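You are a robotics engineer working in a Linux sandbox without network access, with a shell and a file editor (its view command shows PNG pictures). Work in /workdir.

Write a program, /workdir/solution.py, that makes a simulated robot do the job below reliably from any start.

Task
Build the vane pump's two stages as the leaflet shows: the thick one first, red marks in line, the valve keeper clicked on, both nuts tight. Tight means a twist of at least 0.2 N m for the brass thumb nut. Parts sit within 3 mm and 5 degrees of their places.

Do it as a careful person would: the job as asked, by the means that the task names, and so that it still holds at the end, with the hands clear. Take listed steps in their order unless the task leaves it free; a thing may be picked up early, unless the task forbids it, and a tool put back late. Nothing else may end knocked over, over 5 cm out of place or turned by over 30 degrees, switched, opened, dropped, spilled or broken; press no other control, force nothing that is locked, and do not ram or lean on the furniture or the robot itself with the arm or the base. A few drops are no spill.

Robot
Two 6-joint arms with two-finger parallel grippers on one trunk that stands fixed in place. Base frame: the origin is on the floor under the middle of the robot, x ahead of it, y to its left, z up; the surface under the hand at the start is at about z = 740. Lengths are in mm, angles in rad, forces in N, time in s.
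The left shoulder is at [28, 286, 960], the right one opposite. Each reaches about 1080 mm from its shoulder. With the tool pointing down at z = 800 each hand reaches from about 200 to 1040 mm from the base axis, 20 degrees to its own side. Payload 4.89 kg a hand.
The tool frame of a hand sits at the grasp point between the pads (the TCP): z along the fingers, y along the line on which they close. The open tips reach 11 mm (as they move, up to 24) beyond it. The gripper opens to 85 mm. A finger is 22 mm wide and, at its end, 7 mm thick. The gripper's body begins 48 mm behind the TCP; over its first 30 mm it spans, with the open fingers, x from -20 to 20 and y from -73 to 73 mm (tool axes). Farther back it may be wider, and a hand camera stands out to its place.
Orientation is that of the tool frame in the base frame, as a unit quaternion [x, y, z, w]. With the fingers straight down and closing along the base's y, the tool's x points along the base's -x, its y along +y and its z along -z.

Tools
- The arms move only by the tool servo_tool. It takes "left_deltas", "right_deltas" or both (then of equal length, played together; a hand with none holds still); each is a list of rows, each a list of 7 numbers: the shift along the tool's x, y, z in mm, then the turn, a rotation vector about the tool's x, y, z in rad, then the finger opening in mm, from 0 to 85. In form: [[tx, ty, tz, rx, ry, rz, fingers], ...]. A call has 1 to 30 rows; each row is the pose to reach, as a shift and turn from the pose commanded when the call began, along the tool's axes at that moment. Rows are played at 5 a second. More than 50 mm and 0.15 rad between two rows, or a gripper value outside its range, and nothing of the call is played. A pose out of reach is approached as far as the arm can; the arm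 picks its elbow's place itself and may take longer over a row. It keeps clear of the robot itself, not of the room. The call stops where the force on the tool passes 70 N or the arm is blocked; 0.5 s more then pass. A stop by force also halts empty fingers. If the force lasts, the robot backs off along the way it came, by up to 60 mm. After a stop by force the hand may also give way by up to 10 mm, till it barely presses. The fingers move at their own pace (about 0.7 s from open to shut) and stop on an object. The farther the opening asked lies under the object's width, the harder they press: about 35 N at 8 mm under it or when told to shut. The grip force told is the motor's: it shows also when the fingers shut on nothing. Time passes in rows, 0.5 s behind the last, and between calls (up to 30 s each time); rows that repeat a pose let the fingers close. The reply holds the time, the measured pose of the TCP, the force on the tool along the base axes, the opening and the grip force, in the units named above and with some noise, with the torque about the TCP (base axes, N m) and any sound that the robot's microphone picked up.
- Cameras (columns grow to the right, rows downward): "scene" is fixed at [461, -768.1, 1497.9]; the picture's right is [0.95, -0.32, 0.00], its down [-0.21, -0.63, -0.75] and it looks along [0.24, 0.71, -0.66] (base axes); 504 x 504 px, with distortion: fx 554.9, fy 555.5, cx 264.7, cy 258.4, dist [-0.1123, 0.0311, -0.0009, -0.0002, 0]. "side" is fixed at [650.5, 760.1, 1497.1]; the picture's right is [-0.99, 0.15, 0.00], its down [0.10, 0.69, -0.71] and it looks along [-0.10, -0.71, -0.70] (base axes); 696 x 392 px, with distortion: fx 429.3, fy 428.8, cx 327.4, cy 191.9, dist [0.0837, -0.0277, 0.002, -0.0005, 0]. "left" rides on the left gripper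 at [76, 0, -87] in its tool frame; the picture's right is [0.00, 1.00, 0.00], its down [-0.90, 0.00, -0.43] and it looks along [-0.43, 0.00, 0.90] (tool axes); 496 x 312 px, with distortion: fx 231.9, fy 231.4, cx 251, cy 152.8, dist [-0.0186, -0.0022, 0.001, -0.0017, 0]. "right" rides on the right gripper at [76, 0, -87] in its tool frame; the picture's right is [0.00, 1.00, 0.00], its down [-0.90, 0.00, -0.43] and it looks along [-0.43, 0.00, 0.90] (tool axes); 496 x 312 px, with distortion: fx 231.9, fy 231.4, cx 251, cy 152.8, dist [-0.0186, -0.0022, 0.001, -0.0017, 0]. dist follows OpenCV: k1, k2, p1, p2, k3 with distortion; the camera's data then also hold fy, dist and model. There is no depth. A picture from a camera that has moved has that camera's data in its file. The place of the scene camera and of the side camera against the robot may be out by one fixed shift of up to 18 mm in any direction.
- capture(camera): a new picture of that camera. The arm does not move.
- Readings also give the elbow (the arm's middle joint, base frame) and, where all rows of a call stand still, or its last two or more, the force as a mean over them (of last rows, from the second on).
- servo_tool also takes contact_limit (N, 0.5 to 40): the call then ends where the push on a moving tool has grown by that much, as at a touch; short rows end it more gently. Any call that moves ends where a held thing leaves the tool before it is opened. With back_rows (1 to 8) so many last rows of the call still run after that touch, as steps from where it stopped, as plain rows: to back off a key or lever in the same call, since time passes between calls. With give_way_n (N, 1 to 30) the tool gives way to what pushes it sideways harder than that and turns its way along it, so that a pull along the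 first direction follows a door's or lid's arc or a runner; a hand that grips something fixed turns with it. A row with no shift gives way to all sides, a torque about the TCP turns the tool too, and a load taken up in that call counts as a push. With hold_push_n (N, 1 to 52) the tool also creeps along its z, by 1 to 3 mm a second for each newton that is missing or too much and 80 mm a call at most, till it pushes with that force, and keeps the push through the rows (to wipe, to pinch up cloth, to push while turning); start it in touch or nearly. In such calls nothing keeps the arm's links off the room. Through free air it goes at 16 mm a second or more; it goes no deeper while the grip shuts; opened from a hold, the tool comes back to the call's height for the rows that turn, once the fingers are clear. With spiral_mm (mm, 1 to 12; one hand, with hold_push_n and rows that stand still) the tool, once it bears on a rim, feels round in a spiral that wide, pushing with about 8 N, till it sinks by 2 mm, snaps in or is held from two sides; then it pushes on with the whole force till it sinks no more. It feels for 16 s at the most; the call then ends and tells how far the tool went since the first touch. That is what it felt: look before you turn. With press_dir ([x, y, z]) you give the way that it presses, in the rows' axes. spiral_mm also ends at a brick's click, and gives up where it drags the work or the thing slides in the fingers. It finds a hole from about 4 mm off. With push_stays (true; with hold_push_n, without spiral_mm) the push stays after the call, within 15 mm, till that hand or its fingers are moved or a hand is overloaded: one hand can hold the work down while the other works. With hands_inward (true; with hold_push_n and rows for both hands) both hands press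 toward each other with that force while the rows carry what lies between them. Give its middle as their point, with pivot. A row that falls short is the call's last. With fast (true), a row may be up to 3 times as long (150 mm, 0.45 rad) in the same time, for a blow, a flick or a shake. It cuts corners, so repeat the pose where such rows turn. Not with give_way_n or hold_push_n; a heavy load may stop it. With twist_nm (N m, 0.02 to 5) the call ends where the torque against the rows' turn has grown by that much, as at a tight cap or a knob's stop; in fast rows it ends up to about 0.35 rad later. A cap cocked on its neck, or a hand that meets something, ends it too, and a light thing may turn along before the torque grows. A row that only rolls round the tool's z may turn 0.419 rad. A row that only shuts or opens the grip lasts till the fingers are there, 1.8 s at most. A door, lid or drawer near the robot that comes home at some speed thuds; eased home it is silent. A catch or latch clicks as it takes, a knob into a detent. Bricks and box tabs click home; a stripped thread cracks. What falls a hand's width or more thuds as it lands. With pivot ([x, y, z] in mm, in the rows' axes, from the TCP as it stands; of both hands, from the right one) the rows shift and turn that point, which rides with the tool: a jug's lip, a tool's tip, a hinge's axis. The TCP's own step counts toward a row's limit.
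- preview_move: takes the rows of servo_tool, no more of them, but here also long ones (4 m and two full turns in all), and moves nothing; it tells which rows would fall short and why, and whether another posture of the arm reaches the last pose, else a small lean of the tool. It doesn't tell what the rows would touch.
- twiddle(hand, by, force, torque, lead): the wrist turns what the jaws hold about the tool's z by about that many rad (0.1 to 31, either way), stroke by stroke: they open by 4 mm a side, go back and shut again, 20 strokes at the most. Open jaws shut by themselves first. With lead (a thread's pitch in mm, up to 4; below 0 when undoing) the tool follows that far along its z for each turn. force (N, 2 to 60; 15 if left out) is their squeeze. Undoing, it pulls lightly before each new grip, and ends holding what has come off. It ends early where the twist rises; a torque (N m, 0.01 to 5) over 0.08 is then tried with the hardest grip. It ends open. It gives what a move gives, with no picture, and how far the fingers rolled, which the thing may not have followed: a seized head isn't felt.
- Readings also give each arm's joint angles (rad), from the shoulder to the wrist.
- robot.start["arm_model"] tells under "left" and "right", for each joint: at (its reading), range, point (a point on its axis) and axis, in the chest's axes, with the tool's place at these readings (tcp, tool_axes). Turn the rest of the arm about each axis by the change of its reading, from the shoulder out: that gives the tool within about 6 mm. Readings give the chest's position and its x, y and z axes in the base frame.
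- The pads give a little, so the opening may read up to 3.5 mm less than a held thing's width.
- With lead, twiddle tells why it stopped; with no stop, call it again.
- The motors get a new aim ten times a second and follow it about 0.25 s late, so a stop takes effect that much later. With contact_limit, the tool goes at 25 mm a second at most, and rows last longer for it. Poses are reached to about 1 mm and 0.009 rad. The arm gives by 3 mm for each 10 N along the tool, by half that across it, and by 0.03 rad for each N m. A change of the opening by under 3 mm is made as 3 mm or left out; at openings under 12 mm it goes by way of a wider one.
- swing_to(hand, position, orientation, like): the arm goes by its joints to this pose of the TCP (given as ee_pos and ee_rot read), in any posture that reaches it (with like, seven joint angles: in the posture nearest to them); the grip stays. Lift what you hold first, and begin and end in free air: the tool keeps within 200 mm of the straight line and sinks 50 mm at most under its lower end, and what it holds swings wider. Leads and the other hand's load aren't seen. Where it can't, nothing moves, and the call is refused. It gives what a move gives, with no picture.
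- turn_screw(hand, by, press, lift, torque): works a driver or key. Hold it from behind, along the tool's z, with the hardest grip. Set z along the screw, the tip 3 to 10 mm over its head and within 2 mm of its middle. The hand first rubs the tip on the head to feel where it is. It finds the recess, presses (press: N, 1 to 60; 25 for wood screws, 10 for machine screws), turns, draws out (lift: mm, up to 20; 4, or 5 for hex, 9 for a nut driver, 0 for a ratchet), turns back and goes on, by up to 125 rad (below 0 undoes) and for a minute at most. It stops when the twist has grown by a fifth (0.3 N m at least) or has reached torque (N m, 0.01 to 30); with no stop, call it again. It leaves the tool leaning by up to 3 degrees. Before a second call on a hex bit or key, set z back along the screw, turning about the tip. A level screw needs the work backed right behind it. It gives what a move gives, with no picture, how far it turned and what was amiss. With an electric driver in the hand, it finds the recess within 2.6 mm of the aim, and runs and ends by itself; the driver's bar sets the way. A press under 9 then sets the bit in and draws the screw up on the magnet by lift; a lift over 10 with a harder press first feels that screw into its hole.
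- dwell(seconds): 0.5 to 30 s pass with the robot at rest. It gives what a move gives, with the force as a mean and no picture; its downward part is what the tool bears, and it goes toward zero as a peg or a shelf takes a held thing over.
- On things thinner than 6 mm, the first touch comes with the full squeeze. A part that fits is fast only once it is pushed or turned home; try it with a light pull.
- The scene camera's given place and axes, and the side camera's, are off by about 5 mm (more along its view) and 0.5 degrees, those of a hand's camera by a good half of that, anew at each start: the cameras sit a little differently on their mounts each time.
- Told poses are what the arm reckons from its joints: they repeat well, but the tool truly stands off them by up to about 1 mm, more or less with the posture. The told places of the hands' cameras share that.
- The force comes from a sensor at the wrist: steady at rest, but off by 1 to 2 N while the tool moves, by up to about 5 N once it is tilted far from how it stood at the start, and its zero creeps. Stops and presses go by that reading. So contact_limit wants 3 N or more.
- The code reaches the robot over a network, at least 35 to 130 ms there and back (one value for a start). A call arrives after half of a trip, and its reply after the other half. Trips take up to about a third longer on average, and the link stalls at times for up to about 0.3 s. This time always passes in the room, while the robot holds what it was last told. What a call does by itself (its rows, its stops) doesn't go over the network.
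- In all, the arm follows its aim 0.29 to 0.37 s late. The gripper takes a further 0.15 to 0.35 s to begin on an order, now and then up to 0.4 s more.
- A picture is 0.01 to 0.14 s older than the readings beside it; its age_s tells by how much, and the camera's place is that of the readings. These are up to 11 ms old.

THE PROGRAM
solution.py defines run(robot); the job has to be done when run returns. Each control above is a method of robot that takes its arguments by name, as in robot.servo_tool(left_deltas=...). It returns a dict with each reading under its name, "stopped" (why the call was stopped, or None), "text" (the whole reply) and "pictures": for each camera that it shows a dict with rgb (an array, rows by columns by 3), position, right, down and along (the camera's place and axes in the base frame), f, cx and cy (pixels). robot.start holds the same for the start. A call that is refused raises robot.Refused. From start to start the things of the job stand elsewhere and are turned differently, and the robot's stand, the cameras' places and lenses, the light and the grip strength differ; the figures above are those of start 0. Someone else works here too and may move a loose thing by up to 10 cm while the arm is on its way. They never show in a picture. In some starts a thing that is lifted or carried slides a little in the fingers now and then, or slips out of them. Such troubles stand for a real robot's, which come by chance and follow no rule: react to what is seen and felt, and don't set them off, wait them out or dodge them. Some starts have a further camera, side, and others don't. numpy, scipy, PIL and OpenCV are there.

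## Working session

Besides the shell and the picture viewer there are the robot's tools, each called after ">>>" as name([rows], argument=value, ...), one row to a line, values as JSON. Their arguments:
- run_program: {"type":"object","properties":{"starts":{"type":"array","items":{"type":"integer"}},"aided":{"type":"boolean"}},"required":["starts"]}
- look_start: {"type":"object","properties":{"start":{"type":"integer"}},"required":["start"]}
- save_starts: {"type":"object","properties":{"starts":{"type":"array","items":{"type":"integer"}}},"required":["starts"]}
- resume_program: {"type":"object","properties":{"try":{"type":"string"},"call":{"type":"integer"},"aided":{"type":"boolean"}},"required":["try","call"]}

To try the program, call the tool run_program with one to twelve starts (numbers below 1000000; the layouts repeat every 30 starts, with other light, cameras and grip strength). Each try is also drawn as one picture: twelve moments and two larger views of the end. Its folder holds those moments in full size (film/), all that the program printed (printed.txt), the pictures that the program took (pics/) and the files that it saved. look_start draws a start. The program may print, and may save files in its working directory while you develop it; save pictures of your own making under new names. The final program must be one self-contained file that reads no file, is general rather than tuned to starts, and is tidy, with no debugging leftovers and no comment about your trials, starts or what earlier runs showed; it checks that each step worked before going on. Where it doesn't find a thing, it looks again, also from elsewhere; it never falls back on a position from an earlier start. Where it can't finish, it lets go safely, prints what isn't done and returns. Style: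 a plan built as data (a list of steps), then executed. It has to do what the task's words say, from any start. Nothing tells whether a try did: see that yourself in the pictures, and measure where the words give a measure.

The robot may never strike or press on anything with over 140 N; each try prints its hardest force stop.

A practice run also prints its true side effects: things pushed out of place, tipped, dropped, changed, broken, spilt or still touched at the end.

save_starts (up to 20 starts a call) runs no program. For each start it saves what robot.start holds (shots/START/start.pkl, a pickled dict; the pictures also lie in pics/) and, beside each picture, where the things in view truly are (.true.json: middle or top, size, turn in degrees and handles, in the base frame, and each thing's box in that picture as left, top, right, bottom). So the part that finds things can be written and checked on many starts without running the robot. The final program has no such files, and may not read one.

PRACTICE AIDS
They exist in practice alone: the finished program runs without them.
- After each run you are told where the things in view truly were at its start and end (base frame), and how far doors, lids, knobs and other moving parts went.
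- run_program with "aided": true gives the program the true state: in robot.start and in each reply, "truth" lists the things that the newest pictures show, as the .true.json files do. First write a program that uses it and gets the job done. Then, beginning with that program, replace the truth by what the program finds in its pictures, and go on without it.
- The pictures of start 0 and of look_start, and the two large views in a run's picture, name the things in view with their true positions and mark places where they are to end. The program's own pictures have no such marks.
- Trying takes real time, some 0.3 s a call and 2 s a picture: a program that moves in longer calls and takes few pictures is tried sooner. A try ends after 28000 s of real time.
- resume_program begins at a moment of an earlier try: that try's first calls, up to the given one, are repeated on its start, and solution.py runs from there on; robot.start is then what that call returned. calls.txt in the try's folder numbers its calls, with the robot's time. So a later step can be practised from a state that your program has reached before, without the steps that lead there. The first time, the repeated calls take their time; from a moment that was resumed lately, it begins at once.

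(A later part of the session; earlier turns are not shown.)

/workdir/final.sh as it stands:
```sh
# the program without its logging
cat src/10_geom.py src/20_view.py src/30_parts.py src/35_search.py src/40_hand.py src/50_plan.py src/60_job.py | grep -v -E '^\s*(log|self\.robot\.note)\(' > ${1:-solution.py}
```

```bash
cd /workdir && head -12 runs/058_start94/log.txt; head -12 runs/058_start21/log.txt; sh final.sh && wc solution.py && awk 'length>120' solution.py; python3 -m pyflakes solution.py 2>/dev/null; sed -n 1,330p solution.py | head -230
```

```text
pump 0.59 [623.3, 121.9, 739.8]
calibration right -0.0 [558.6, 64.8, 741.8]
calibration right 0.02 [559.5, 65.8, 739.6]
pump 0.59 [621.0, 122.0, 740.0]
calibration right 0.63 [619.8, 120.8, 740.8]
calibration left 0.66 [619.7, 121.0, 740.4]
holders [[565.3, -202.9, 739.7], [695.3, -139.4, 740.0]] 18
===== thick stator call 80
inspect thick stator 0.74 0 [459.1, 199.3, 753.1] lead 0.7 TRUE [-0.1, -0.3, -0.1] yaw 180 tilt 0
mark 0.79 0.75
hold left 2.8 seat width 58 tool [0.0, -0.0, 34.7] [-0.0, 0.0, -1.0]
hover 0.78 [0.3, -0.1, 0.0]
pump 0.58 [769.8, 18.8, 739.8]
calibration right 0.02 [704.2, -37.4, 741.5]
calibration right 0.01 [705.4, -37.2, 740.6]
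pump 0.47 [770.1, 19.0, 739.9]
calibration right 0.65 [769.9, 19.4, 740.6]
calibration left 0.66 [770.3, 19.5, 740.0]
holders [[656.3, -285.4, 740.4], [881.7, -238.0, 740.0]] 18
===== thick stator call 96
inspect thick stator 0.73 0 [846.5, 177.9, 753.5] lead 0.61 TRUE [-0.5, 1.1, -0.5] yaw 180 tilt 0
mark 0.8 0.8700000047683716
hold left 3.3 seat width 58 tool [-0.0, 0.0, 34.7] [0.0, 0.0, -1.0]
hover 0.65 [-0.3, -0.4, 0.0]
 1841 11019 89173 solution.py
"""Builds the two-stage vane pump.

PLAN lists the parts in the leaflet's order, each with its seat and what finishes it. The hand cameras are
calibrated on the pump's base, and every part is found by matching a model of its edges to their pictures. For each
step the part is seen from close by, gripped, measured in the fingers, lowered by touch and checked on its seat.
A part that was moved, has fallen over or has slipped is searched for, set upright and taken anew.

Lengths are in mm, angles in rad, forces in N and torques in N m.
"""
import itertools
from contextlib import suppress
from dataclasses import dataclass
from functools import cache, cached_property
from typing import NamedTuple

import cv2
import numpy as np
from numpy.linalg import inv, norm
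from scipy import ndimage
from scipy.spatial.transform import Rotation

TABLE = 740.0
X, Y, Z = np.eye(3)


# ---------------------------------------------------------------- poses (4 x 4 matrices)

def shift(x=0.0, y=0.0, z=0.0):
    pose = np.eye(4)
    pose[:3, 3] = x, y, z
    return pose


def turn(vector):
    pose = np.eye(4)
    pose[:3, :3] = Rotation.from_rotvec(vector).as_matrix()
    return pose


def placed(x, y, z, yaw=0.0):
    return shift(x, y, z) @ turn(yaw * Z)


def raised(pose, by):
    return shift(0, 0, by) @ pose


def at_height(pose, z):
    return raised(pose, z - pose[2, 3])


def facing(x, z):
    """The turned pose with these axes."""
    pose = np.eye(4)
    pose[:3, :3] = np.c_[x, np.cross(z, x), z]
    return pose


def apart(first, second):
    """Distance and angle between two poses."""
    return norm(first[:3, 3] - second[:3, 3]), norm(turn_of(inv(first) @ second))


def carry(pose, points):
    """Points given in a pose's frame, in the base frame."""
    return np.asarray(points, float) @ pose[:3, :3].T + pose[:3, 3]


def nudged(pose, twist, about):
    """The pose, turned about a point and shifted, both along the base axes."""
    return shift(*(about + twist[:3])) @ turn(twist[3:]) @ shift(*-about) @ pose


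def plumb(pose):
    """The pose, turned by the shortest way so that its z points straight down."""
    tipping = unit(np.cross(pose[:3, 2], -Z)) * np.arccos(np.clip(-pose[2, 2], -1, 1))
    return nudged(pose, np.r_[0, 0, 0, tipping], pose[:3, 3])


def turn_of(pose):
    return Rotation.from_matrix(pose[:3, :3]).as_rotvec()


def yaw_of(pose):
    return np.arctan2(pose[1, 0], pose[0, 0])


def wrap(angle):
    return (angle + np.pi) % (2 * np.pi) - np.pi


def unit(vector):
    return vector / (norm(vector, axis=-1, keepdims=True) + 1e-9)


DOWN = turn(np.pi * Y)


# ---------------------------------------------------------------- shapes

class Solid(NamedTuple):
    """A prism along z: a rectangle of half sizes a, b whose corners have the radius r."""
    a: float
    b: float
    r: float
    z0: float
    z1: float
    x: float = 0.0
    y: float = 0.0

    def across(self, points):
        """Signed distance from the outline, seen along z."""
        u = abs(points[..., 0] - self.x) - self.a + self.r
        v = abs(points[..., 1] - self.y) - self.b + self.r
        return np.hypot(u.clip(0), v.clip(0)) + np.maximum(u, v).clip(None, 0) - self.r

    def distance(self, points):
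        across, along = self.across(points), np.maximum(self.z0 - points[..., 2], points[..., 2] - self.z1)
        return np.hypot(across.clip(0), along.clip(0)) + np.maximum(across, along).clip(None, 0)

    def farthest(self, direction):
        """The outline's outermost point in a direction."""
        return (self.x, self.y) + np.sign(direction) * (self.a - self.r, self.b - self.r) + self.r * direction

    def corners(self):
        return np.array(list(itertools.product(
            (self.x - self.a, self.x + self.a), (self.y - self.b, self.y + self.b), (self.z0, self.z1))))

    def hides(self, points, eye):
        """Which of the points the solid hides from an eye."""
        way = eye - points + 1e-9
        low, high = self.corners()[[0, -1]]
        first, second = (low + 0.05 - points) / way, (high - 0.05 - points) / way
        enter = np.minimum(first, second).max(1).clip(0)
        leave = np.maximum(first, second).min(1).clip(None, 1)
        along = np.linspace(enter, leave, 7)[..., None]
        return (enter < leave) & (self.across(points + along * way).min(0) < -0.1)


def disc(r, z0, z1, x=0.0, y=0.0):
    return Solid(r, r, r, z0, z1, x, y)


def block(x0, x1, y0, y1, z0, z1):
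    return Solid(abs(x1 - x0) / 2, abs(y1 - y0) / 2, 0.3, z0, z1, (x0 + x1) / 2, (y0 + y1) / 2)


@cache
def outline(solid):
    """Evenly spaced points of a solid's outline, and the outward directions there."""
    angles = (np.arange(200) + 0.5) * np.pi / 100
    path = solid.farthest(np.c_[np.cos(angles), np.sin(angles)])
    path = np.vstack([path, path[:1]])
    length = np.r_[0, norm(np.diff(path, axis=0), axis=1).cumsum()]
    count = 4 * round(np.sqrt(length[-1]) * 1.1)
    at = (np.arange(count) + 0.5) * length[-1] / count
    points = np.c_[np.interp(at, length, path[:, 0]), np.interp(at, length, path[:, 1])]
    outward = np.c_[[solid.across(points + step) - solid.across(points - step) for step in 0.05 * np.eye(2)]].T
    return points, unit(outward)


@cache
def wall(solid):
    """Points on a solid's wall."""
    rim = outline(solid)[0]
    heights = np.linspace(solid.z0, solid.z1, int((solid.z1 - solid.z0) / 15) + 2)
    return np.vstack([np.c_[rim, np.full(len(rim), z)] for z in heights])


@dataclass(frozen=True)
class Shape:
    """Solids, and holes or prints of which only the rims are seen."""
    solids: tuple
    holes: tuple = ()
    notches: tuple = ()

    @cached_property
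    def height(self):
        return max(solid.z1 for solid in self.solids)

    @cached_property
    def middle(self):
        return np.array([0, 0, self.solids[0].z1 / 2])

    @cached_property
    def round(self):
        return self.solids[0].r == self.solids[0].a

    @cached_property
    def radius(self):
        return max(np.hypot(abs(s.x) + s.a - s.r, abs(s.y) + s.b - s.r) + s.r for s in self.solids)

    @cached_property
    def skin(self):
        return np.vstack([wall(solid) for solid in self.solids])

    @cached_property
    def rims(self):
        """Each rim's solid, points, outward directions and whether a wall stands under it."""
        rims = []
        for solid in self.solids + self.holes + self.notches:
            points, outward = outline(solid)
            keep = np.ones(len(points), bool)
            if solid in self.notches:
                keep = self.solids[0].across(points) < -0.7
            elif solid in self.solids:
                for notch in self.notches:
                    keep &= notch.across(points) > 0.7
            rims.append((solid, points[keep], outward[keep], solid in self.solids))
        return rims

    def on_top(self, points):
        """Which of the points, seen along z, lie on the first solid's top face."""
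        first = self.solids[0]
        taken = [solid.across(points) < 0 for solid in self.solids + self.holes + self.notches
                 if solid != first and solid.z1 >= first.z1]
        return (first.across(points) < 0) & ~np.any(taken, axis=0)

    @cached_property
    def face(self):
        """Points on that top face, away from its rims."""
        first = self.solids[0]
        grid = np.dstack(np.meshgrid(*(np.linspace(-half, half, 9) * 0.85 for half in (first.a, first.b))))
        grid = (grid + (first.x, first.y))[self.on_top(grid + (first.x, first.y))]
        return np.c_[grid, np.full(len(grid), first.z1)]

    def edges(self, eye):
        """Points and directions of the edges that an eye at this place sees."""
        points, along = [], []
        for solid, rim, outward, walled in self.rims:
```

```bash
cd /workdir && sh final.sh && cp -r src old/src_059 && md5sum solution.py
```

```text
77f1bfc67bdfbca406d1b9e73064896f  solution.py
```

>>> run_program(starts=[116,117,118,119,120,121,122,123,124,125])

```text
start 116: the program ran to its end; ended at 1590 s after 622 calls; force stops 0; side effects: none; picture: runs/059_start116/film.png
truly, at the start (base frame, mm): thick stator middle [745.0, 206.0, 753.0], turned 0.0 degrees; thick rotor middle [794.0, 70.0, 753.0], turned -27.0 degrees; long vane middle [514.0, -229.0, 761.0], turned -86.0 degrees; long vane middle [517.0, -269.0, 761.0], turned -86.0 degrees; thin stator middle [616.0, 182.0, 749.0], turned 12.0 degrees; thin rotor middle [596.0, 278.0, 749.0], turned 81.0 degrees; short vane middle [587.0, -327.0, 749.0], turned 57.0 degrees; short vane middle [731.0, 37.0, 749.0], turned 103.0 degrees; black middle plate middle [506.0, -11.0, 745.0], turned -3.0 degrees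; silver end plate middle [493.0, 175.0, 755.0], turned -133.0 degrees; exhaust valve middle [658.0, -186.0, 745.0], turned -118.0 degrees; inlet strainer middle [577.0, -92.0, 755.0], turned 42.0 degrees; blue oil baffle middle [784.0, -274.0, 756.0], turned -119.0 degrees; spacer sleeve middle [663.0, -310.0, 753.0], turned -62.0 degrees; spacer sleeve middle [813.0, -378.0, 753.0], turned 13.0 degrees; valve keeper middle [800.0, -75.0, 746.0], turned 106.0 degrees
truly, at the end (base frame, mm): thick stator middle [671.0, 20.0, 781.0], turned -90.0 degrees; thick rotor middle [673.0, 20.0, 781.0], turned -90.0 degrees; long vane middle [673.0, 35.0, 781.0], turned 90.0 degrees; long vane middle [673.0, 5.0, 781.0], turned 89.0 degrees; thin stator middle [670.0, 20.0, 813.0], turned -89.0 degrees; thin rotor middle [674.0, 20.0, 813.0], turned -90.0 degrees; short vane middle [674.0, 5.0, 813.0], turned 89.0 degrees; black middle plate middle [670.0, 20.0, 799.0], turned -90.0 degrees; silver end plate middle [671.0, 20.0, 837.0], turned -90.0 degrees; exhaust valve middle [654.0, 20.0, 839.0], turned -29.0 degrees; inlet strainer middle [670.0, -62.0, 765.0], turned 133.0 degrees; blue oil baffle middle [670.0, 19.0, 862.0], turned -90.0 degrees; spacer sleeve middle [670.0, -16.0, 847.0], turned -20.0 degrees; spacer sleeve middle [669.0, 56.0, 847.0], turned 43.0 degrees; valve keeper middle [655.0, 20.0, 851.0], turned 83.0 degrees; brass thumb nut middle [670.0, -16.0, 872.0], turned 165.0 degrees
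The pump is built.

start 117: the program ran to its end; ended at 1565 s after 608 calls; force stops 0; side effects: none; picture: runs/059_start117/film.png
truly, at the start (base frame, mm): thick stator middle [675.0, 331.0, 753.0], turned -61.0 degrees; thick rotor middle [457.0, 443.0, 753.0], turned 168.0 degrees; long vane middle [428.0, -50.0, 761.0], turned -85.0 degrees; long vane middle [432.0, -90.0, 761.0], turned -85.0 degrees; thin stator middle [749.0, 454.0, 749.0], turned -39.0 degrees; thin rotor middle [472.0, 319.0, 749.0], turned 79.0 degrees; short vane middle [594.0, -47.0, 749.0], turned -63.0 degrees; short vane middle [657.0, -35.0, 749.0], turned 2.0 degrees; black middle plate middle [393.0, 41.0, 745.0], turned -164.0 degrees; silver end plate middle [569.0, 449.0, 755.0], turned 164.0 degrees; exhaust valve middle [721.0, -5.0, 745.0], turned 152.0 degrees; inlet strainer middle [587.0, -274.0, 755.0], turned 171.0 degrees; blue oil baffle middle [630.0, -190.0, 756.0], turned -72.0 degrees; spacer sleeve middle [458.0, -281.0, 753.0], turned -73.0 degrees; spacer sleeve middle [525.0, -229.0, 753.0], turned -18.0 degrees; valve keeper middle [481.0, 128.0, 746.0], turned -78.0 degrees
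truly, at the end (base frame, mm): thick stator middle [570.0, 120.0, 781.0], turned -90.0 degrees; thick rotor middle [574.0, 120.0, 781.0], turned 90.0 degrees; long vane middle [574.0, 106.0, 781.0], turned 91.0 degrees; long vane middle [574.0, 134.0, 781.0], turned 90.0 degrees; thin stator middle [571.0, 121.0, 813.0], turned -90.0 degrees; thin rotor middle [574.0, 120.0, 813.0], turned -90.0 degrees; short vane middle [573.0, 134.0, 813.0], turned 90.0 degrees; short vane middle [573.0, 106.0, 813.0], turned 91.0 degrees; black middle plate middle [570.0, 120.0, 799.0], turned -90.0 degrees; silver end plate middle [569.0, 121.0, 837.0], turned -90.0 degrees; exhaust valve middle [553.0, 120.0, 839.0], turned -147.0 degrees; inlet strainer middle [570.0, 38.0, 765.0], turned -98.0 degrees; blue oil baffle middle [570.0, 120.0, 862.0], turned 90.0 degrees; spacer sleeve middle [570.0, 84.0, 847.0], turned -22.0 degrees; spacer sleeve middle [570.0, 156.0, 847.0], turned 72.0 degrees; valve keeper middle [553.0, 121.0, 851.0], turned -77.0 degrees
The pump is built.

start 118: the program ran to its end; ended at 1511 s after 600 calls; force stops 0; side effects: none; picture: runs/059_start118/film.png
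truly, at the start (base frame, mm): thick stator middle [691.0, 203.0, 753.0], turned 146.0 degrees; thick rotor middle [599.0, 309.0, 753.0], turned -165.0 degrees; long vane middle [472.0, -229.0, 761.0], turned -89.0 degrees; long vane middle [473.0, -269.0, 761.0], turned -89.0 degrees; thin stator middle [496.0, 199.0, 749.0], turned -11.0 degrees; thin rotor middle [532.0, 354.0, 749.0], turned -21.0 degrees; short vane middle [559.0, -261.0, 749.0], turned -122.0 degrees; short vane middle [528.0, -204.0, 749.0], turned -91.0 degrees; black middle plate middle [479.0, -26.0, 745.0], turned 146.0 degrees; silver end plate middle [439.0, 319.0, 755.0], turned 177.0 degrees; exhaust valve middle [732.0, 86.0, 745.0], turned -111.0 degrees; inlet strainer middle [416.0, -248.0, 755.0], turned -22.0 degrees; blue oil baffle middle [646.0, -238.0, 756.0], turned -72.0 degrees; spacer sleeve middle [725.0, -64.0, 753.0], turned -147.0 degrees; spacer sleeve middle [641.0, -161.0, 753.0], turned 98.0 degrees; valve keeper middle [732.0, 17.0, 746.0], turned -59.0 degrees
truly, at the end (base frame, mm): thick stator middle [621.0, 20.0, 781.0], turned -90.0 degrees; thick rotor middle [624.0, 20.0, 781.0], turned 91.0 degrees; long vane middle [624.0, 5.0, 781.0], turned 90.0 degrees; long vane middle [624.0, 34.0, 781.0], turned 91.0 degrees; thin stator middle [621.0, 20.0, 813.0], turned -90.0 degrees; thin rotor middle [624.0, 20.0, 813.0], turned -91.0 degrees; short vane middle [624.0, 34.0, 813.0], turned -91.0 degrees; short vane middle [624.0, 6.0, 813.0], turned 89.0 degrees; black middle plate middle [620.0, 20.0, 799.0], turned -90.0 degrees; silver end plate middle [619.0, 20.0, 837.0], turned -90.0 degrees; exhaust valve middle [604.0, 20.0, 839.0], turned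 -136.0 degrees; inlet strainer middle [620.0, -63.0, 765.0], turned 97.0 degrees; blue oil baffle middle [620.0, 21.0, 862.0], turned 90.0 degrees; spacer sleeve middle [619.0, 56.0, 847.0], turned -111.0 degrees; spacer sleeve middle [619.0, -16.0, 847.0], turned 157.0 degrees; valve keeper middle [603.0, 20.0, 851.0], turned 2.0 degrees
The pump is built.

start 119: the program ran to its end; ended at 712 s after 316 calls; force stops 0; side effects: none; picture: runs/059_start119/film.png
truly, at the start (base frame, mm): thick stator middle [712.0, 276.0, 753.0], turned -103.0 degrees; thick rotor middle [531.0, 234.0, 753.0], turned 7.0 degrees; long vane middle [517.0, -15.0, 761.0], turned -107.0 degrees; long vane middle [505.0, -53.0, 761.0], turned -107.0 degrees; thin stator middle [785.0, 153.0, 749.0], turned -102.0 degrees; thin rotor middle [455.0, 171.0, 749.0], turned -22.0 degrees; short vane middle [529.0, 152.0, 749.0], turned 85.0 degrees; short vane middle [593.0, -198.0, 749.0], turned -32.0 degrees; black middle plate middle [510.0, 327.0, 745.0], turned -107.0 degrees; silver end plate middle [522.0, 463.0, 755.0], turned -26.0 degrees; exhaust valve middle [623.0, -297.0, 745.0], turned 46.0 degrees; inlet strainer middle [668.0, -335.0, 755.0], turned -20.0 degrees; blue oil baffle middle [686.0, -171.0, 756.0], turned -50.0 degrees; spacer sleeve middle [761.0, -195.0, 753.0], turned -73.0 degrees; spacer sleeve middle [499.0, -230.0, 753.0], turned 82.0 degrees; valve keeper middle [538.0, 61.0, 746.0], turned -63.0 degrees
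truly, at the end (base frame, mm): thick stator middle [670.0, 121.0, 781.0], turned -90.0 degrees; thick rotor middle [673.0, 120.0, 781.0], turned -90.0 degrees; long vane middle [517.0, -15.0, 761.0], turned -107.0 degrees; long vane middle [673.0, 106.0, 781.0], turned -89.0 degrees; thin stator middle [785.0, 153.0, 749.0], turned -102.0 degrees; thin rotor middle [455.0, 171.0, 749.0], turned -22.0 degrees; short vane middle [529.0, 152.0, 749.0], turned 85.0 degrees; short vane middle [593.0, -198.0, 749.0], turned -32.0 degrees; black middle plate middle [510.0, 327.0, 745.0], turned -107.0 degrees; silver end plate middle [522.0, 463.0, 755.0], turned -26.0 degrees; exhaust valve middle [623.0, -297.0, 745.0], turned 46.0 degrees; inlet strainer middle [668.0, -335.0, 755.0], turned -20.0 degrees; blue oil baffle middle [686.0, -171.0, 756.0], turned -50.0 degrees; spacer sleeve middle [761.0, -195.0, 753.0], turned -73.0 degrees; spacer sleeve middle [499.0, -230.0, 753.0], turned 82.0 degrees; valve keeper middle [538.0, 61.0, 746.0], turned -63.0 degrees
Stopped (Stuck): no long vane was found. Not fitted: long vane, middle plate, thin stator, thin rotor, short vane, short vane, end plate, exhaust valve, valve keeper, spacer sleeve, spacer sleeve, oil baffle, thumb nut, thumb nut, inlet strainer.

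start 120: the program ran to its end; ended at 1647 s after 623 calls; force stops 0; side effects: none; picture: runs/059_start120/film.png
truly, at the start (base frame, mm): thick stator middle [794.0, 78.0, 753.0], turned 89.0 degrees; thick rotor middle [742.0, 375.0, 753.0], turned -115.0 degrees; long vane middle [483.0, -172.0, 761.0], turned -73.0 degrees; long vane middle [495.0, -210.0, 761.0], turned -73.0 degrees; thin stator middle [489.0, 98.0, 749.0], turned 104.0 degrees; thin rotor middle [610.0, 194.0, 749.0], turned -106.0 degrees; short vane middle [609.0, -362.0, 749.0], turned -20.0 degrees; short vane middle [676.0, -195.0, 749.0], turned 0.0 degrees; black middle plate middle [712.0, 251.0, 745.0], turned 8.0 degrees; silver end plate middle [527.0, 326.0, 755.0], turned 4.0 degrees; exhaust valve middle [487.0, 0.0, 745.0], turned 132.0 degrees; inlet strainer middle [808.0, -395.0, 755.0], turned 89.0 degrees; blue oil baffle middle [753.0, -270.0, 756.0], turned -108.0 degrees; spacer sleeve middle [578.0, 56.0, 753.0], turned -20.0 degrees; spacer sleeve middle [666.0, -376.0, 753.0], turned 99.0 degrees; valve keeper middle [610.0, -220.0, 746.0], turned 62.0 degrees
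truly, at the end (base frame, mm): thick stator middle [670.0, 20.0, 781.0], turned -90.0 degrees; thick rotor middle [674.0, 20.0, 781.0], turned 90.0 degrees; long vane middle [673.0, 6.0, 781.0], turned 89.0 degrees; long vane middle [674.0, 34.0, 781.0], turned 88.0 degrees; thin stator middle [670.0, 21.0, 813.0], turned -90.0 degrees; thin rotor middle [673.0, 21.0, 813.0], turned 91.0 degrees; short vane middle [673.0, 35.0, 813.0], turned 90.0 degrees; short vane middle [674.0, 6.0, 813.0], turned 91.0 degrees; black middle plate middle [670.0, 21.0, 799.0], turned -90.0 degrees; silver end plate middle [670.0, 21.0, 837.0], turned -90.0 degrees; exhaust valve middle [654.0, 21.0, 839.0], turned 99.0 degrees; inlet strainer middle [670.0, -61.0, 765.0], turned 172.0 degrees; blue oil baffle middle [670.0, 20.0, 862.0], turned 90.0 degrees; spacer sleeve middle [669.0, 56.0, 847.0], turned -47.0 degrees; spacer sleeve middle [670.0, -16.0, 847.0], turned 159.0 degrees; valve keeper middle [654.0, 21.0, 851.0], turned 96.0 degrees
The pump is built.

start 121: the program ran to its end; ended at 1822 s after 704 calls; force stops 0; side effects: none; picture: runs/059_start121/film.png
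truly, at the start (base frame, mm): thick stator middle [521.0, 80.0, 753.0], turned -138.0 degrees; thick rotor middle [670.0, 363.0, 753.0], turned -107.0 degrees; long vane middle [586.0, -237.0, 761.0], turned -98.0 degrees; long vane middle [580.0, -277.0, 761.0], turned -98.0 degrees; thin stator middle [791.0, 375.0, 749.0], turned -9.0 degrees; thin rotor middle [807.0, 120.0, 749.0], turned -11.0 degrees; short vane middle [586.0, -429.0, 749.0], turned -133.0 degrees; short vane middle [640.0, -98.0, 759.0], turned 170.0 degrees; black middle plate middle [565.0, 301.0, 745.0], turned -105.0 degrees; silver end plate middle [743.0, 207.0, 755.0], turned -163.0 degrees; exhaust valve middle [813.0, -156.0, 745.0], turned 43.0 degrees; inlet strainer middle [656.0, -243.0, 755.0], turned -133.0 degrees; blue oil baffle middle [745.0, -244.0, 756.0], turned -84.0 degrees; spacer sleeve middle [754.0, -111.0, 753.0], turned -63.0 degrees; spacer sleeve middle [489.0, -16.0, 753.0], turned 29.0 degrees; valve keeper middle [671.0, -165.0, 746.0], turned 98.0 degrees
truly, at the end (base frame, mm): thick stator middle [671.0, 20.0, 781.0], turned -90.0 degrees; thick rotor middle [674.0, 20.0, 781.0], turned 90.0 degrees; long vane middle [674.0, 34.0, 781.0], turned -89.0 degrees; long vane middle [674.0, 5.0, 781.0], turned 90.0 degrees; thin stator middle [670.0, 20.0, 813.0], turned -90.0 degrees; thin rotor middle [674.0, 20.0, 813.0], turned -90.0 degrees; short vane middle [674.0, 4.0, 813.0], turned -90.0 degrees; short vane middle [674.0, 34.0, 813.0], turned -90.0 degrees; black middle plate middle [670.0, 20.0, 799.0], turned -90.0 degrees; silver end plate middle [671.0, 21.0, 837.0], turned -90.0 degrees; exhaust valve middle [654.0, 20.0, 839.0],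 turned 132.0 degrees; inlet strainer middle [669.0, -62.0, 765.0], turned -45.0 degrees; blue oil baffle middle [670.0, 20.0, 862.0], turned 90.0 degrees; spacer sleeve middle [669.0, -16.0, 847.0], turned -69.0 degrees; spacer sleeve middle [670.0, 56.0, 847.0], turned 23.0 degrees; valve keeper middle [655.0, 21.0, 851.0], turned 130.0 degrees
The long vane slipped out of the fingers.
The pump is built.

start 122: the program ran to its end; ended at 2029 s after 814 calls; force stops 0; side effects: none; picture: runs/059_start122/film.png
truly, at the start (base frame, mm): thick stator middle [723.0, 300.0, 753.0], turned -45.0 degrees; thick rotor middle [619.0, 172.0, 753.0], turned -92.0 degrees; long vane middle [592.0, 8.0, 761.0], turned -108.0 degrees; long vane middle [579.0, -30.0, 761.0], turned -108.0 degrees; thin stator middle [556.0, 448.0, 749.0], turned -164.0 degrees; thin rotor middle [909.0, 398.0, 749.0], turned 112.0 degrees; short vane middle [547.0, 109.0, 749.0], turned 21.0 degrees; short vane middle [831.0, -79.0, 749.0], turned -31.0 degrees; black middle plate middle [563.0, 311.0, 745.0], turned -57.0 degrees; silver end plate middle [682.0, 474.0, 755.0], turned -162.0 degrees; exhaust valve middle [615.0, 116.0, 745.0], turned -155.0 degrees; inlet strainer middle [829.0, 8.0, 755.0], turned -97.0 degrees; blue oil baffle middle [787.0, -175.0, 756.0], turned -74.0 degrees; spacer sleeve middle [541.0, 203.0, 753.0], turned 118.0 degrees; spacer sleeve middle [754.0, -70.0, 753.0], turned -104.0 degrees; valve keeper middle [719.0, -274.0, 746.0], turned -105.0 degrees
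truly, at the end (base frame, mm): thick stator middle [720.0, 120.0, 781.0], turned -91.0 degrees; thick rotor middle [723.0, 120.0, 781.0], turned -90.0 degrees; long vane middle [723.0, 135.0, 781.0], turned -90.0 degrees; long vane middle [723.0, 105.0, 781.0], turned -91.0 degrees; thin stator middle [720.0, 121.0, 813.0], turned -90.0 degrees; thin rotor middle [723.0, 120.0, 813.0], turned 91.0 degrees; short vane middle [723.0, 134.0, 813.0], turned 91.0 degrees; black middle plate middle [720.0, 121.0, 799.0], turned -90.0 degrees; silver end plate middle [719.0, 120.0, 837.0], turned -90.0 degrees; exhaust valve middle [703.0, 120.0, 839.0], turned 142.0 degrees; inlet strainer middle [720.0, 38.0, 765.0], turned -39.0 degrees; blue oil baffle middle [720.0, 119.0, 862.0], turned 90.0 degrees; spacer sleeve middle [720.0, 84.0, 847.0], turned 88.0 degrees; spacer sleeve middle [719.0, 156.0, 847.0], turned 147.0 degrees; brass thumb nut middle [720.0, 156.0, 872.0], turned -61.0 degrees; brass thumb nut middle [720.0, 84.0, 872.0], turned 79.0 degrees
The thick rotor slipped out of the fingers.
The short vane slipped out of the fingers.
The thumb nut slipped out of the fingers.
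The pump is built.

start 123: the program ran to its end; ended at 1415 s after 548 calls; force stops 0; side effects: none; picture: runs/059_start123/film.png
truly, at the start (base frame, mm): thick stator middle [558.0, 277.0, 753.0], turned -138.0 degrees; thick rotor middle [462.0, 152.0, 753.0], turned 92.0 degrees; long vane middle [530.0, -133.0, 761.0], turned -90.0 degrees; long vane middle [530.0, -173.0, 761.0], turned -90.0 degrees; thin stator middle [590.0, 412.0, 749.0], turned -156.0 degrees; thin rotor middle [509.0, 1.0, 749.0], turned 61.0 degrees; short vane middle [488.0, -64.0, 749.0], turned 4.0 degrees; short vane middle [618.0, -371.0, 749.0], turned -169.0 degrees; black middle plate middle [434.0, 311.0, 745.0], turned 153.0 degrees; silver end plate middle [756.0, 341.0, 755.0], turned 159.0 degrees; exhaust valve middle [655.0, -269.0, 745.0], turned 172.0 degrees; inlet strainer middle [588.0, -98.0, 755.0], turned 42.0 degrees; blue oil baffle middle [658.0, -153.0, 756.0], turned -81.0 degrees; spacer sleeve middle [403.0, 23.0, 753.0], turned -25.0 degrees; spacer sleeve middle [717.0, -53.0, 753.0], turned -87.0 degrees; valve keeper middle [570.0, -358.0, 746.0], turned 42.0 degrees
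truly, at the end (base frame, mm): thick stator middle [620.0, 70.0, 781.0], turned -90.0 degrees; thick rotor middle [624.0, 70.0, 781.0], turned -89.0 degrees; long vane middle [624.0, 85.0, 781.0], turned 91.0 degrees; long vane middle [624.0, 55.0, 781.0], turned 91.0 degrees; thin stator middle [620.0, 69.0, 813.0], turned -90.0 degrees; thin rotor middle [624.0, 70.0, 813.0], turned 90.0 degrees; short vane middle [624.0, 55.0, 813.0], turned 92.0 degrees; short vane middle [624.0, 84.0, 813.0], turned -90.0 degrees; black middle plate middle [620.0, 70.0, 799.0], turned -90.0 degrees; silver end plate middle [620.0, 71.0, 837.0], turned -90.0 degrees; exhaust valve middle [604.0, 71.0, 839.0], turned -98.0 degrees; inlet strainer middle [620.0, -13.0, 765.0], turned 133.0 degrees; blue oil baffle middle [620.0, 69.0, 862.0], turned 90.0 degrees; spacer sleeve middle [619.0, 34.0, 847.0], turned 6.0 degrees; spacer sleeve middle [619.0, 106.0, 847.0], turned -87.0 degrees; valve keeper middle [604.0, 71.0, 851.0], turned 106.0 degrees
The pump is built.

start 124: the program ran to its end; ended at 1440 s after 558 calls; force stops 0; side effects: none; picture: runs/059_start124/film.png
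truly, at the start (base frame, mm): thick stator middle [459.0, 199.0, 753.0], turned -168.0 degrees; thick rotor middle [751.0, 368.0, 753.0], turned 79.0 degrees; long vane middle [590.0, -149.0, 761.0], turned -114.0 degrees; long vane middle [573.0, -185.0, 761.0], turned -114.0 degrees; thin stator middle [550.0, 431.0, 749.0], turned 33.0 degrees; thin rotor middle [429.0, 326.0, 749.0], turned 172.0 degrees; short vane middle [495.0, 34.0, 749.0], turned -110.0 degrees; short vane middle [647.0, -64.0, 749.0], turned -71.0 degrees; black middle plate middle [601.0, 300.0, 745.0], turned -91.0 degrees; silver end plate middle [801.0, 465.0, 755.0], turned -117.0 degrees; exhaust valve middle [693.0, -57.0, 745.0], turned 72.0 degrees; inlet strainer middle [541.0, -12.0, 755.0], turned 57.0 degrees; blue oil baffle middle [696.0, -140.0, 756.0], turned -83.0 degrees; spacer sleeve middle [417.0, -22.0, 753.0], turned -98.0 degrees; spacer sleeve middle [714.0, 33.0, 753.0], turned 2.0 degrees; valve keeper middle [806.0, -270.0, 746.0], turned -27.0 degrees
truly, at the end (base frame, mm): thick stator middle [620.0, 120.0, 781.0], turned -89.0 degrees; thick rotor middle [623.0, 121.0, 781.0], turned -90.0 degrees; long vane middle [623.0, 135.0, 781.0], turned -90.0 degrees; long vane middle [623.0, 105.0, 781.0], turned 90.0 degrees; thin stator middle [621.0, 121.0, 813.0], turned -90.0 degrees; thin rotor middle [624.0, 120.0, 813.0], turned 90.0 degrees; short vane middle [624.0, 105.0, 813.0], turned -90.0 degrees; short vane middle [624.0, 134.0, 813.0], turned 90.0 degrees; black middle plate middle [620.0, 120.0, 799.0], turned -90.0 degrees; silver end plate middle [621.0, 121.0, 837.0], turned -90.0 degrees; exhaust valve middle [604.0, 120.0, 839.0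], turned -168.0 degrees; inlet strainer middle [620.0, 38.0, 765.0], turned 147.0 degrees; blue oil baffle middle [621.0, 120.0, 862.0], turned 90.0 degrees; spacer sleeve middle [619.0, 84.0, 847.0], turned -68.0 degrees; spacer sleeve middle [620.0, 156.0, 847.0], turned 2.0 degrees; valve keeper middle [605.0, 121.0, 851.0], turned 3.0 degrees
The pump is built.

start 125: the program ran to its end; ended at 1454 s after 566 calls; force stops 0; side effects: none; picture: runs/059_start125/film.png
truly, at the start (base frame, mm): thick stator middle [675.0, 96.0, 753.0], turned -25.0 degrees; thick rotor middle [632.0, 361.0, 753.0], turned 23.0 degrees; long vane middle [420.0, -153.0, 761.0], turned -99.0 degrees; long vane middle [414.0, -193.0, 761.0], turned -99.0 degrees; thin stator middle [529.0, 202.0, 749.0], turned -36.0 degrees; thin rotor middle [436.0, 395.0, 749.0], turned -89.0 degrees; short vane middle [713.0, -249.0, 749.0], turned 28.0 degrees; short vane middle [405.0, -82.0, 749.0], turned -37.0 degrees; black middle plate middle [401.0, 145.0, 745.0], turned 84.0 degrees; silver end plate middle [437.0, 314.0, 755.0], turned 180.0 degrees; exhaust valve middle [664.0, -143.0, 745.0], turned -22.0 degrees; inlet strainer middle [462.0, -418.0, 755.0], turned -2.0 degrees; blue oil baffle middle [639.0, -254.0, 756.0], turned -62.0 degrees; spacer sleeve middle [463.0, -72.0, 753.0], turned -118.0 degrees; spacer sleeve middle [717.0, 5.0, 753.0], turned 149.0 degrees; valve keeper middle [709.0, -55.0, 746.0], turned -142.0 degrees
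truly, at the end (base frame, mm): thick stator middle [571.0, 20.0, 781.0], turned -90.0 degrees; thick rotor middle [573.0, 20.0, 781.0], turned -90.0 degrees; long vane middle [574.0, 5.0, 781.0], turned 89.0 degrees; long vane middle [573.0, 36.0, 781.0], turned 90.0 degrees; thin stator middle [570.0, 20.0, 813.0], turned -90.0 degrees; thin rotor middle [573.0, 20.0, 813.0], turned 90.0 degrees; short vane middle [574.0, 5.0, 813.0], turned 90.0 degrees; black middle plate middle [570.0, 19.0, 799.0], turned -90.0 degrees; silver end plate middle [569.0, 20.0, 837.0], turned -90.0 degrees; exhaust valve middle [553.0, 20.0, 839.0], turned 38.0 degrees; inlet strainer middle [570.0, -61.0, 765.0], turned 120.0 degrees; blue oil baffle middle [571.0, 20.0, 862.0], turned 90.0 degrees; spacer sleeve middle [570.0, -16.0, 847.0], turned -88.0 degrees; spacer sleeve middle [570.0, 56.0, 847.0], turned 156.0 degrees; valve keeper middle [553.0, 20.0, 851.0], turned -142.0 degrees; brass thumb nut middle [570.0, -16.0, 872.0], turned 59.0 degrees
The pump is built.
```

```bash
cd /workdir && ls runs/059_start119/pics | tr '\n' ' '; echo; cut -c1-170 runs/059_start119/calls.txt | sed -n 95,230p; sed -n '/    def find(self, kind)/,/^class Planner/p' src/60_job.py
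```

```text
000_left.json 000_left.png 000_right.json 000_right.png 000_scene.json 000_scene.png 000_side.json 000_side.png 004_right.json 004_right.png 007_right.json 007_right.png 009_right.json 009_right.png 012_right.json 012_right.png 016_right.json 016_right.png 018_right.json 018_right.png 021_right.json 021_right.png 023_right.json 023_right.png 025_right.json 025_right.png 028_right.json 028_right.png 030_right.json 030_right.png 033_right.json 033_right.png 035_right.json 035_right.png 037_right.json 037_right.png 041_left.json 041_left.png 044_left.json 044_left.png 046_left.json 046_left.png 049_left.json 049_left.png 053_left.json 053_left.png 055_left.json 055_left.png 058_left.json 058_left.png 060_left.json 060_left.png 062_left.json 062_left.png 065_left.json 065_left.png 067_left.json 067_left.png 070_left.json 070_left.png 072_left.json 072_left.png 074_left.json 074_left.png 077_left.json 077_left.png 080_left.json 080_left.png 086_left.json 086_left.png 088_left.json 088_left.png 096_left.json 096_left.png 099_left.json 099_left.png 101_left.json 101_left.png 103_left.json 103_left.png 105_left.json 105_left.png 109_left.json 109_left.png 114_left.json 114_left.png 117_left.json 117_left.png 127_left.json 127_left.png 129_left.json 129_left.png 132_left.json 132_left.png 134_left.json 134_left.png 136_left.json 136_left.png 138_left.json 138_left.png 140_left.json 140_left.png 142_left.json 142_left.png 146_right.json 146_right.png 148_right.json 148_right.png 150_right.json 150_right.png 152_right.json 152_right.png 155_right.json 155_right.png 157_right.json 157_right.png 159_right.json 159_right.png 161_right.json 161_right.png 163_right.json 163_right.png 167_left.json 167_left.png 169_left.json 169_left.png 171_left.json 171_left.png 173_left.json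 173_left.png 175_left.json 175_left.png 177_left.json 177_left.png 180_left.json 180_left.png 182_left.json 182_left.png 185_right.json 185_right.png 187_right.json 187_right.png 189_right.json 189_right.png 191_right.json 191_right.png 194_right.json 194_right.png 196_right.json 196_right.png 198_right.json 198_right.png 200_right.json 200_right.png 202_right.json 202_right.png 204_right.json 204_right.png 206_right.json 206_right.png 208_right.json 208_right.png 211_right.json 211_right.png 213_right.json 213_right.png 215_right.json 215_right.png 217_right.json 217_right.png 219_right.json 219_right.png 222_right.json 222_right.png 224_right.json 224_right.png 227_right.json 227_right.png 233_right.json 233_right.png 235_right.json 235_right.png 242_right.json 242_right.png 244_right.json 244_right.png 246_right.json 246_right.png 249_right.json 249_right.png 251_right.json 251_right.png 253_right.json 253_right.png 255_right.json 255_right.png 257_right.json 257_right.png 260_right.json 260_right.png 262_right.json 262_right.png 264_right.json 264_right.png 266_right.json 266_right.png 269_right.json 269_right.png 271_right.json 271_right.png 273_right.json 273_right.png 275_right.json 275_right.png 277_right.json 277_right.png 279_right.json 279_right.png 282_left.json 282_left.png 284_left.json 284_left.png 286_left.json 286_left.png 288_left.json 288_left.png 291_left.json 291_left.png 293_left.json 293_left.png 296_left.json 296_left.png 298_left.json 298_left.png 300_left.json 300_left.png 302_left.json 302_left.png 304_left.json 304_left.png 306_left.json 306_left.png 308_left.json 308_left.png 310_left.json 310_left.png 313_right.json 313_right.png 315_right.json 315_right.png 317_right.json 317_right.png 319_right.json 319_right.png 322_right.json 322_right.png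 324_right.json 324_right.png 326_right.json 326_right.png 328_right.json 328_right.png 330_right.json 330_right.png 332_right.json 332_right.png 334_right.json 334_right.png 336_right.json 336_right.png 339_right.json 339_right.png 341_right.json 341_right.png 343_right.json 343_right.png 345_right.json 345_right.png 347_right.json 347_right.png 349_right.json 349_right.png 351_right.json 351_right.png 
95 203.0 s capture
96 207.8 s servo_tool
97 207.9 s capture
98 209.6 s servo_tool
99 210.9 s servo_tool
100 216.4 s servo_tool
101 217.7 s servo_tool
102 219.8 s servo_tool
103 221.3 s servo_tool
104 222.4 s servo_tool
105 226.1 s servo_tool
106 226.2 s capture
107 228.5 s servo_tool
108 228.6 s capture
109 232.5 s servo_tool
110 232.6 s capture
111 234.9 s servo_tool
112 235.0 s capture
113 237.1 s servo_tool
114 237.2 s capture
115 239.7 s servo_tool
116 239.8 s capture
117 242.1 s servo_tool
118 242.1 s capture
119 244.2 s servo_tool
120 244.3 s capture
121 247.6 s servo_tool
122 252.1 s servo_tool
123 252.2 s capture
124 254.5 s servo_tool
125 254.6 s capture
126 256.7 s servo_tool
127 256.8 s capture
128 259.2 s servo_tool
129 259.3 s capture
130 261.6 s servo_tool
131 261.7 s capture
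132 264.0 s servo_tool
133 264.1 s capture
134 266.6 s servo_tool
135 266.7 s capture
136 268.8 s servo_tool
137 268.8 s capture
138 270.9 s servo_tool
139 271.0 s capture
140 305.9 s servo_tool
141 309.4 s servo_tool
142 309.5 s capture
143 311.6 s servo_tool
144 311.7 s capture
145 314.0 s servo_tool
146 314.1 s capture
147 316.4 s servo_tool
148 316.4 s capture
149 318.9 s servo_tool
150 319.0 s capture
151 321.1 s servo_tool
152 321.2 s capture
153 323.5 s servo_tool
154 323.6 s capture
155 325.9 s servo_tool
156 326.0 s capture
157 328.5 s servo_tool
158 333.4 s servo_tool
159 333.4 s capture
160 335.8 s servo_tool
161 335.8 s capture
162 337.9 s servo_tool
163 338.0 s capture
164 340.1 s servo_tool
165 340.2 s capture
166 342.7 s servo_tool
167 342.8 s capture
168 345.1 s servo_tool
169 345.2 s capture
170 347.3 s servo_tool
171 347.3 s capture
172 349.6 s servo_tool
173 349.7 s capture
174 352.2 s servo_tool
175 352.3 s capture
176 354.4 s servo_tool
177 354.5 s capture
178 356.6 s servo_tool
179 356.7 s capture
180 359.0 s servo_tool
181 359.1 s capture
182 393.4 s servo_tool
183 393.4 s capture
184 395.6 s servo_tool
185 395.6 s capture
186 397.6 s servo_tool
187 397.7 s capture
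188 407.5 s servo_tool
189 407.6 s capture
190 412.4 s servo_tool
191 412.4 s capture
192 418.2 s servo_tool
193 418.2 s capture
194 421.4 s servo_tool
195 421.5 s capture
196 431.6 s servo_tool
197 434.9 s servo_tool
198 434.9 s capture
199 435.9 s servo_tool
200 437.6 s servo_tool
201 439.3 s servo_tool
202 441.0 s servo_tool
203 441.0 s capture
204 444.8 s servo_tool
205 444.9 s capture
206 447.2 s servo_tool
207 449.1 s servo_tool
208 450.8 s servo_tool
209 452.2 s servo_tool
210 453.4 s servo_tool
211 457.3 s servo_tool
212 457.3 s capture
213 459.4 s servo_tool
214 459.5 s capture
215 463.0 s servo_tool
216 463.1 s capture
217 465.2 s servo_tool
218 465.3 s capture
219 467.2 s servo_tool
220 467.3 s capture
221 477.4 s servo_tool
222 477.5 s capture
223 482.4 s servo_tool
224 482.5 s capture
225 488.4 s servo_tool
226 488.5 s capture
227 491.7 s servo_tool
228 491.8 s capture
229 510.7 s servo_tool
230 510.7 s capture
    def find(self, kind):
        """A loose part of a kind, seen from close by. Where none is left, the table is searched."""
        for attempt in range(3):
            if attempt:
                self.seek(kind, afresh=attempt > 1)
            while parts := [part for part in self.stock if part.kind == kind]:
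                if seen := self.inspect(max(parts, key=lambda part: part.merit)):
                    self.stock = [part for part in self.stock if part.kind != kind or part.merit > SEEN]
                    return seen
        raise Stuck(f"no {kind.name} was found")

    def read_mark(self, part):
        """Turns a stator's frame so that its red mark lies at -y. Tells whether that is sure."""
        plain = []
        for side in sorted((part.body.pose @ spin for spin in part.kind.alike), key=lambda side: -side[0, 1]):
            level, wall = placed(*side[:3, 3], yaw_of(side)), carry(side, [(x, -29.5, 9) for x in (-12, 0, 12)])
            stands = ((hand, level @ placed(0, -out, height, np.pi / 2 + yaw) @ DOWN)
                      for hand in self.hands_for(side[:3, 3])
                      for out, height in ((70, 110), (40, 90), (110, 190)) for yaw in (0, 0.5, -0.5))
            stand = next((stand for stand in stands if self.can_see(*stand, wall)), None)
            if stand is None:
                continue
            view = self.look_from(*stand)
            seen = judge([view], part.kind, Body(part.kind.shape, side), self.fixtures)
            log("mark", round(seen.merit, 2), round(redness(view, seen.body), 2))
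            if seen.merit < 0.3:
                return False
            if redness(view, seen.body) > 0.25:
                part.body = Body(part.kind.shape, side)
                return True
            plain.append(side)
        if len(plain) == 1:
            part.body = Body(part.kind.shape, plain[0] @ turn(np.pi * Z))
        return len(plain) == 1


# ---------------------------------------------------------------- choosing a grip

class Hold(NamedTuple):
    """A way to move a part: the tool in the part's frame, the width gripped, the part's pose before and after."""
    cost: float
    hand: Hand
    tool: np.ndarray
    width: float
    start: np.ndarray
    end: np.ndarray
    to_seat: bool = False


NO_HOLD = Hold(np.inf, None, None, None, None, None)
SPARE, AWKWARD, HOPELESS = 8, 30, 160


def pinch(tips, lean, width):
    """The tool's pose with its finger tips at a point, leaning about y; the camera is on the side of -x."""
    return shift(*tips) @ turn(lean * Y) @ DOWN @ shift(0, 0, -tip_reach(width))


def pinch_frames(part):
    """Frames on the part whose y is a line that the fingers can close along, and whose z points up."""
    x, y, z = part.body.pose[:3, :3].T
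    if part.kind.shape.round and (abs(z[2]) < 0.95 or not part.kind.period):
        x = unit(np.cross(z, Z)) if abs(z[2]) < 0.999 else x
        axes = [turn(spin * z)[:3, :3] @ x for spin in np.arange(6) * np.pi / 6] if abs(z[2]) > 0.95 else [x, z]
    else:
        axes = [x, y, z]
    for axis in (sign * axis for axis in axes if abs(axis[2]) < 0.55 for sign in (1, -1)):
        ahead = unit(np.cross(axis, Z))
        frame = facing(ahead, np.cross(ahead, axis))
        skin = carry(inv(frame), part.body.skin)
        if np.ptp(skin[:, 1]) < 70:
            yield frame @ shift(*(skin.min(0) + skin.max(0)) / 2)


def bite(skin, up, lean, aside, tipping):
    """The finger tips' best place on a part, and how far the pads then reach over it.

    The part's skin and the way up are given in a pinch frame. The tips clear the floor, also once the part is
    tipped about y.
    """
    half = skin[:, 1].max()
    touched = skin[abs(skin[:, 1]) > half - 0.8] * (1, 0, 1)
    patch = touched.min(0) + np.ptp(touched, axis=0) * np.mgrid[0:1:5j, 0:1, 0:1:5j].reshape(3, -1).T
    across, _, back = turn(lean * Y)[:3, :3].T
    steps = np.mgrid[-24:24:0.4, 0:1, -8:24:0.4].reshape(3, -1).T
    tips = patch.mean(0) + aside * X - 3 * back + steps
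    depth = np.minimum(11 - abs((patch - tips[:, None]) @ across), (patch - tips[:, None]) @ back).max(1)
    for way, margin in ((up, 0.4), (carry(turn(-tipping * Y), Z), -0.6)):
        lowest = tips @ way - 11 * abs(across @ way) - (half + 7) * abs(way[1])
        depth[lowest < (skin @ way).min() + margin] = -99
    best = np.argmax(depth.clip(None, 5) - 0.1 * norm(steps, axis=1))
    return tips[best], depth[best]


class Planner(Lookout):
```

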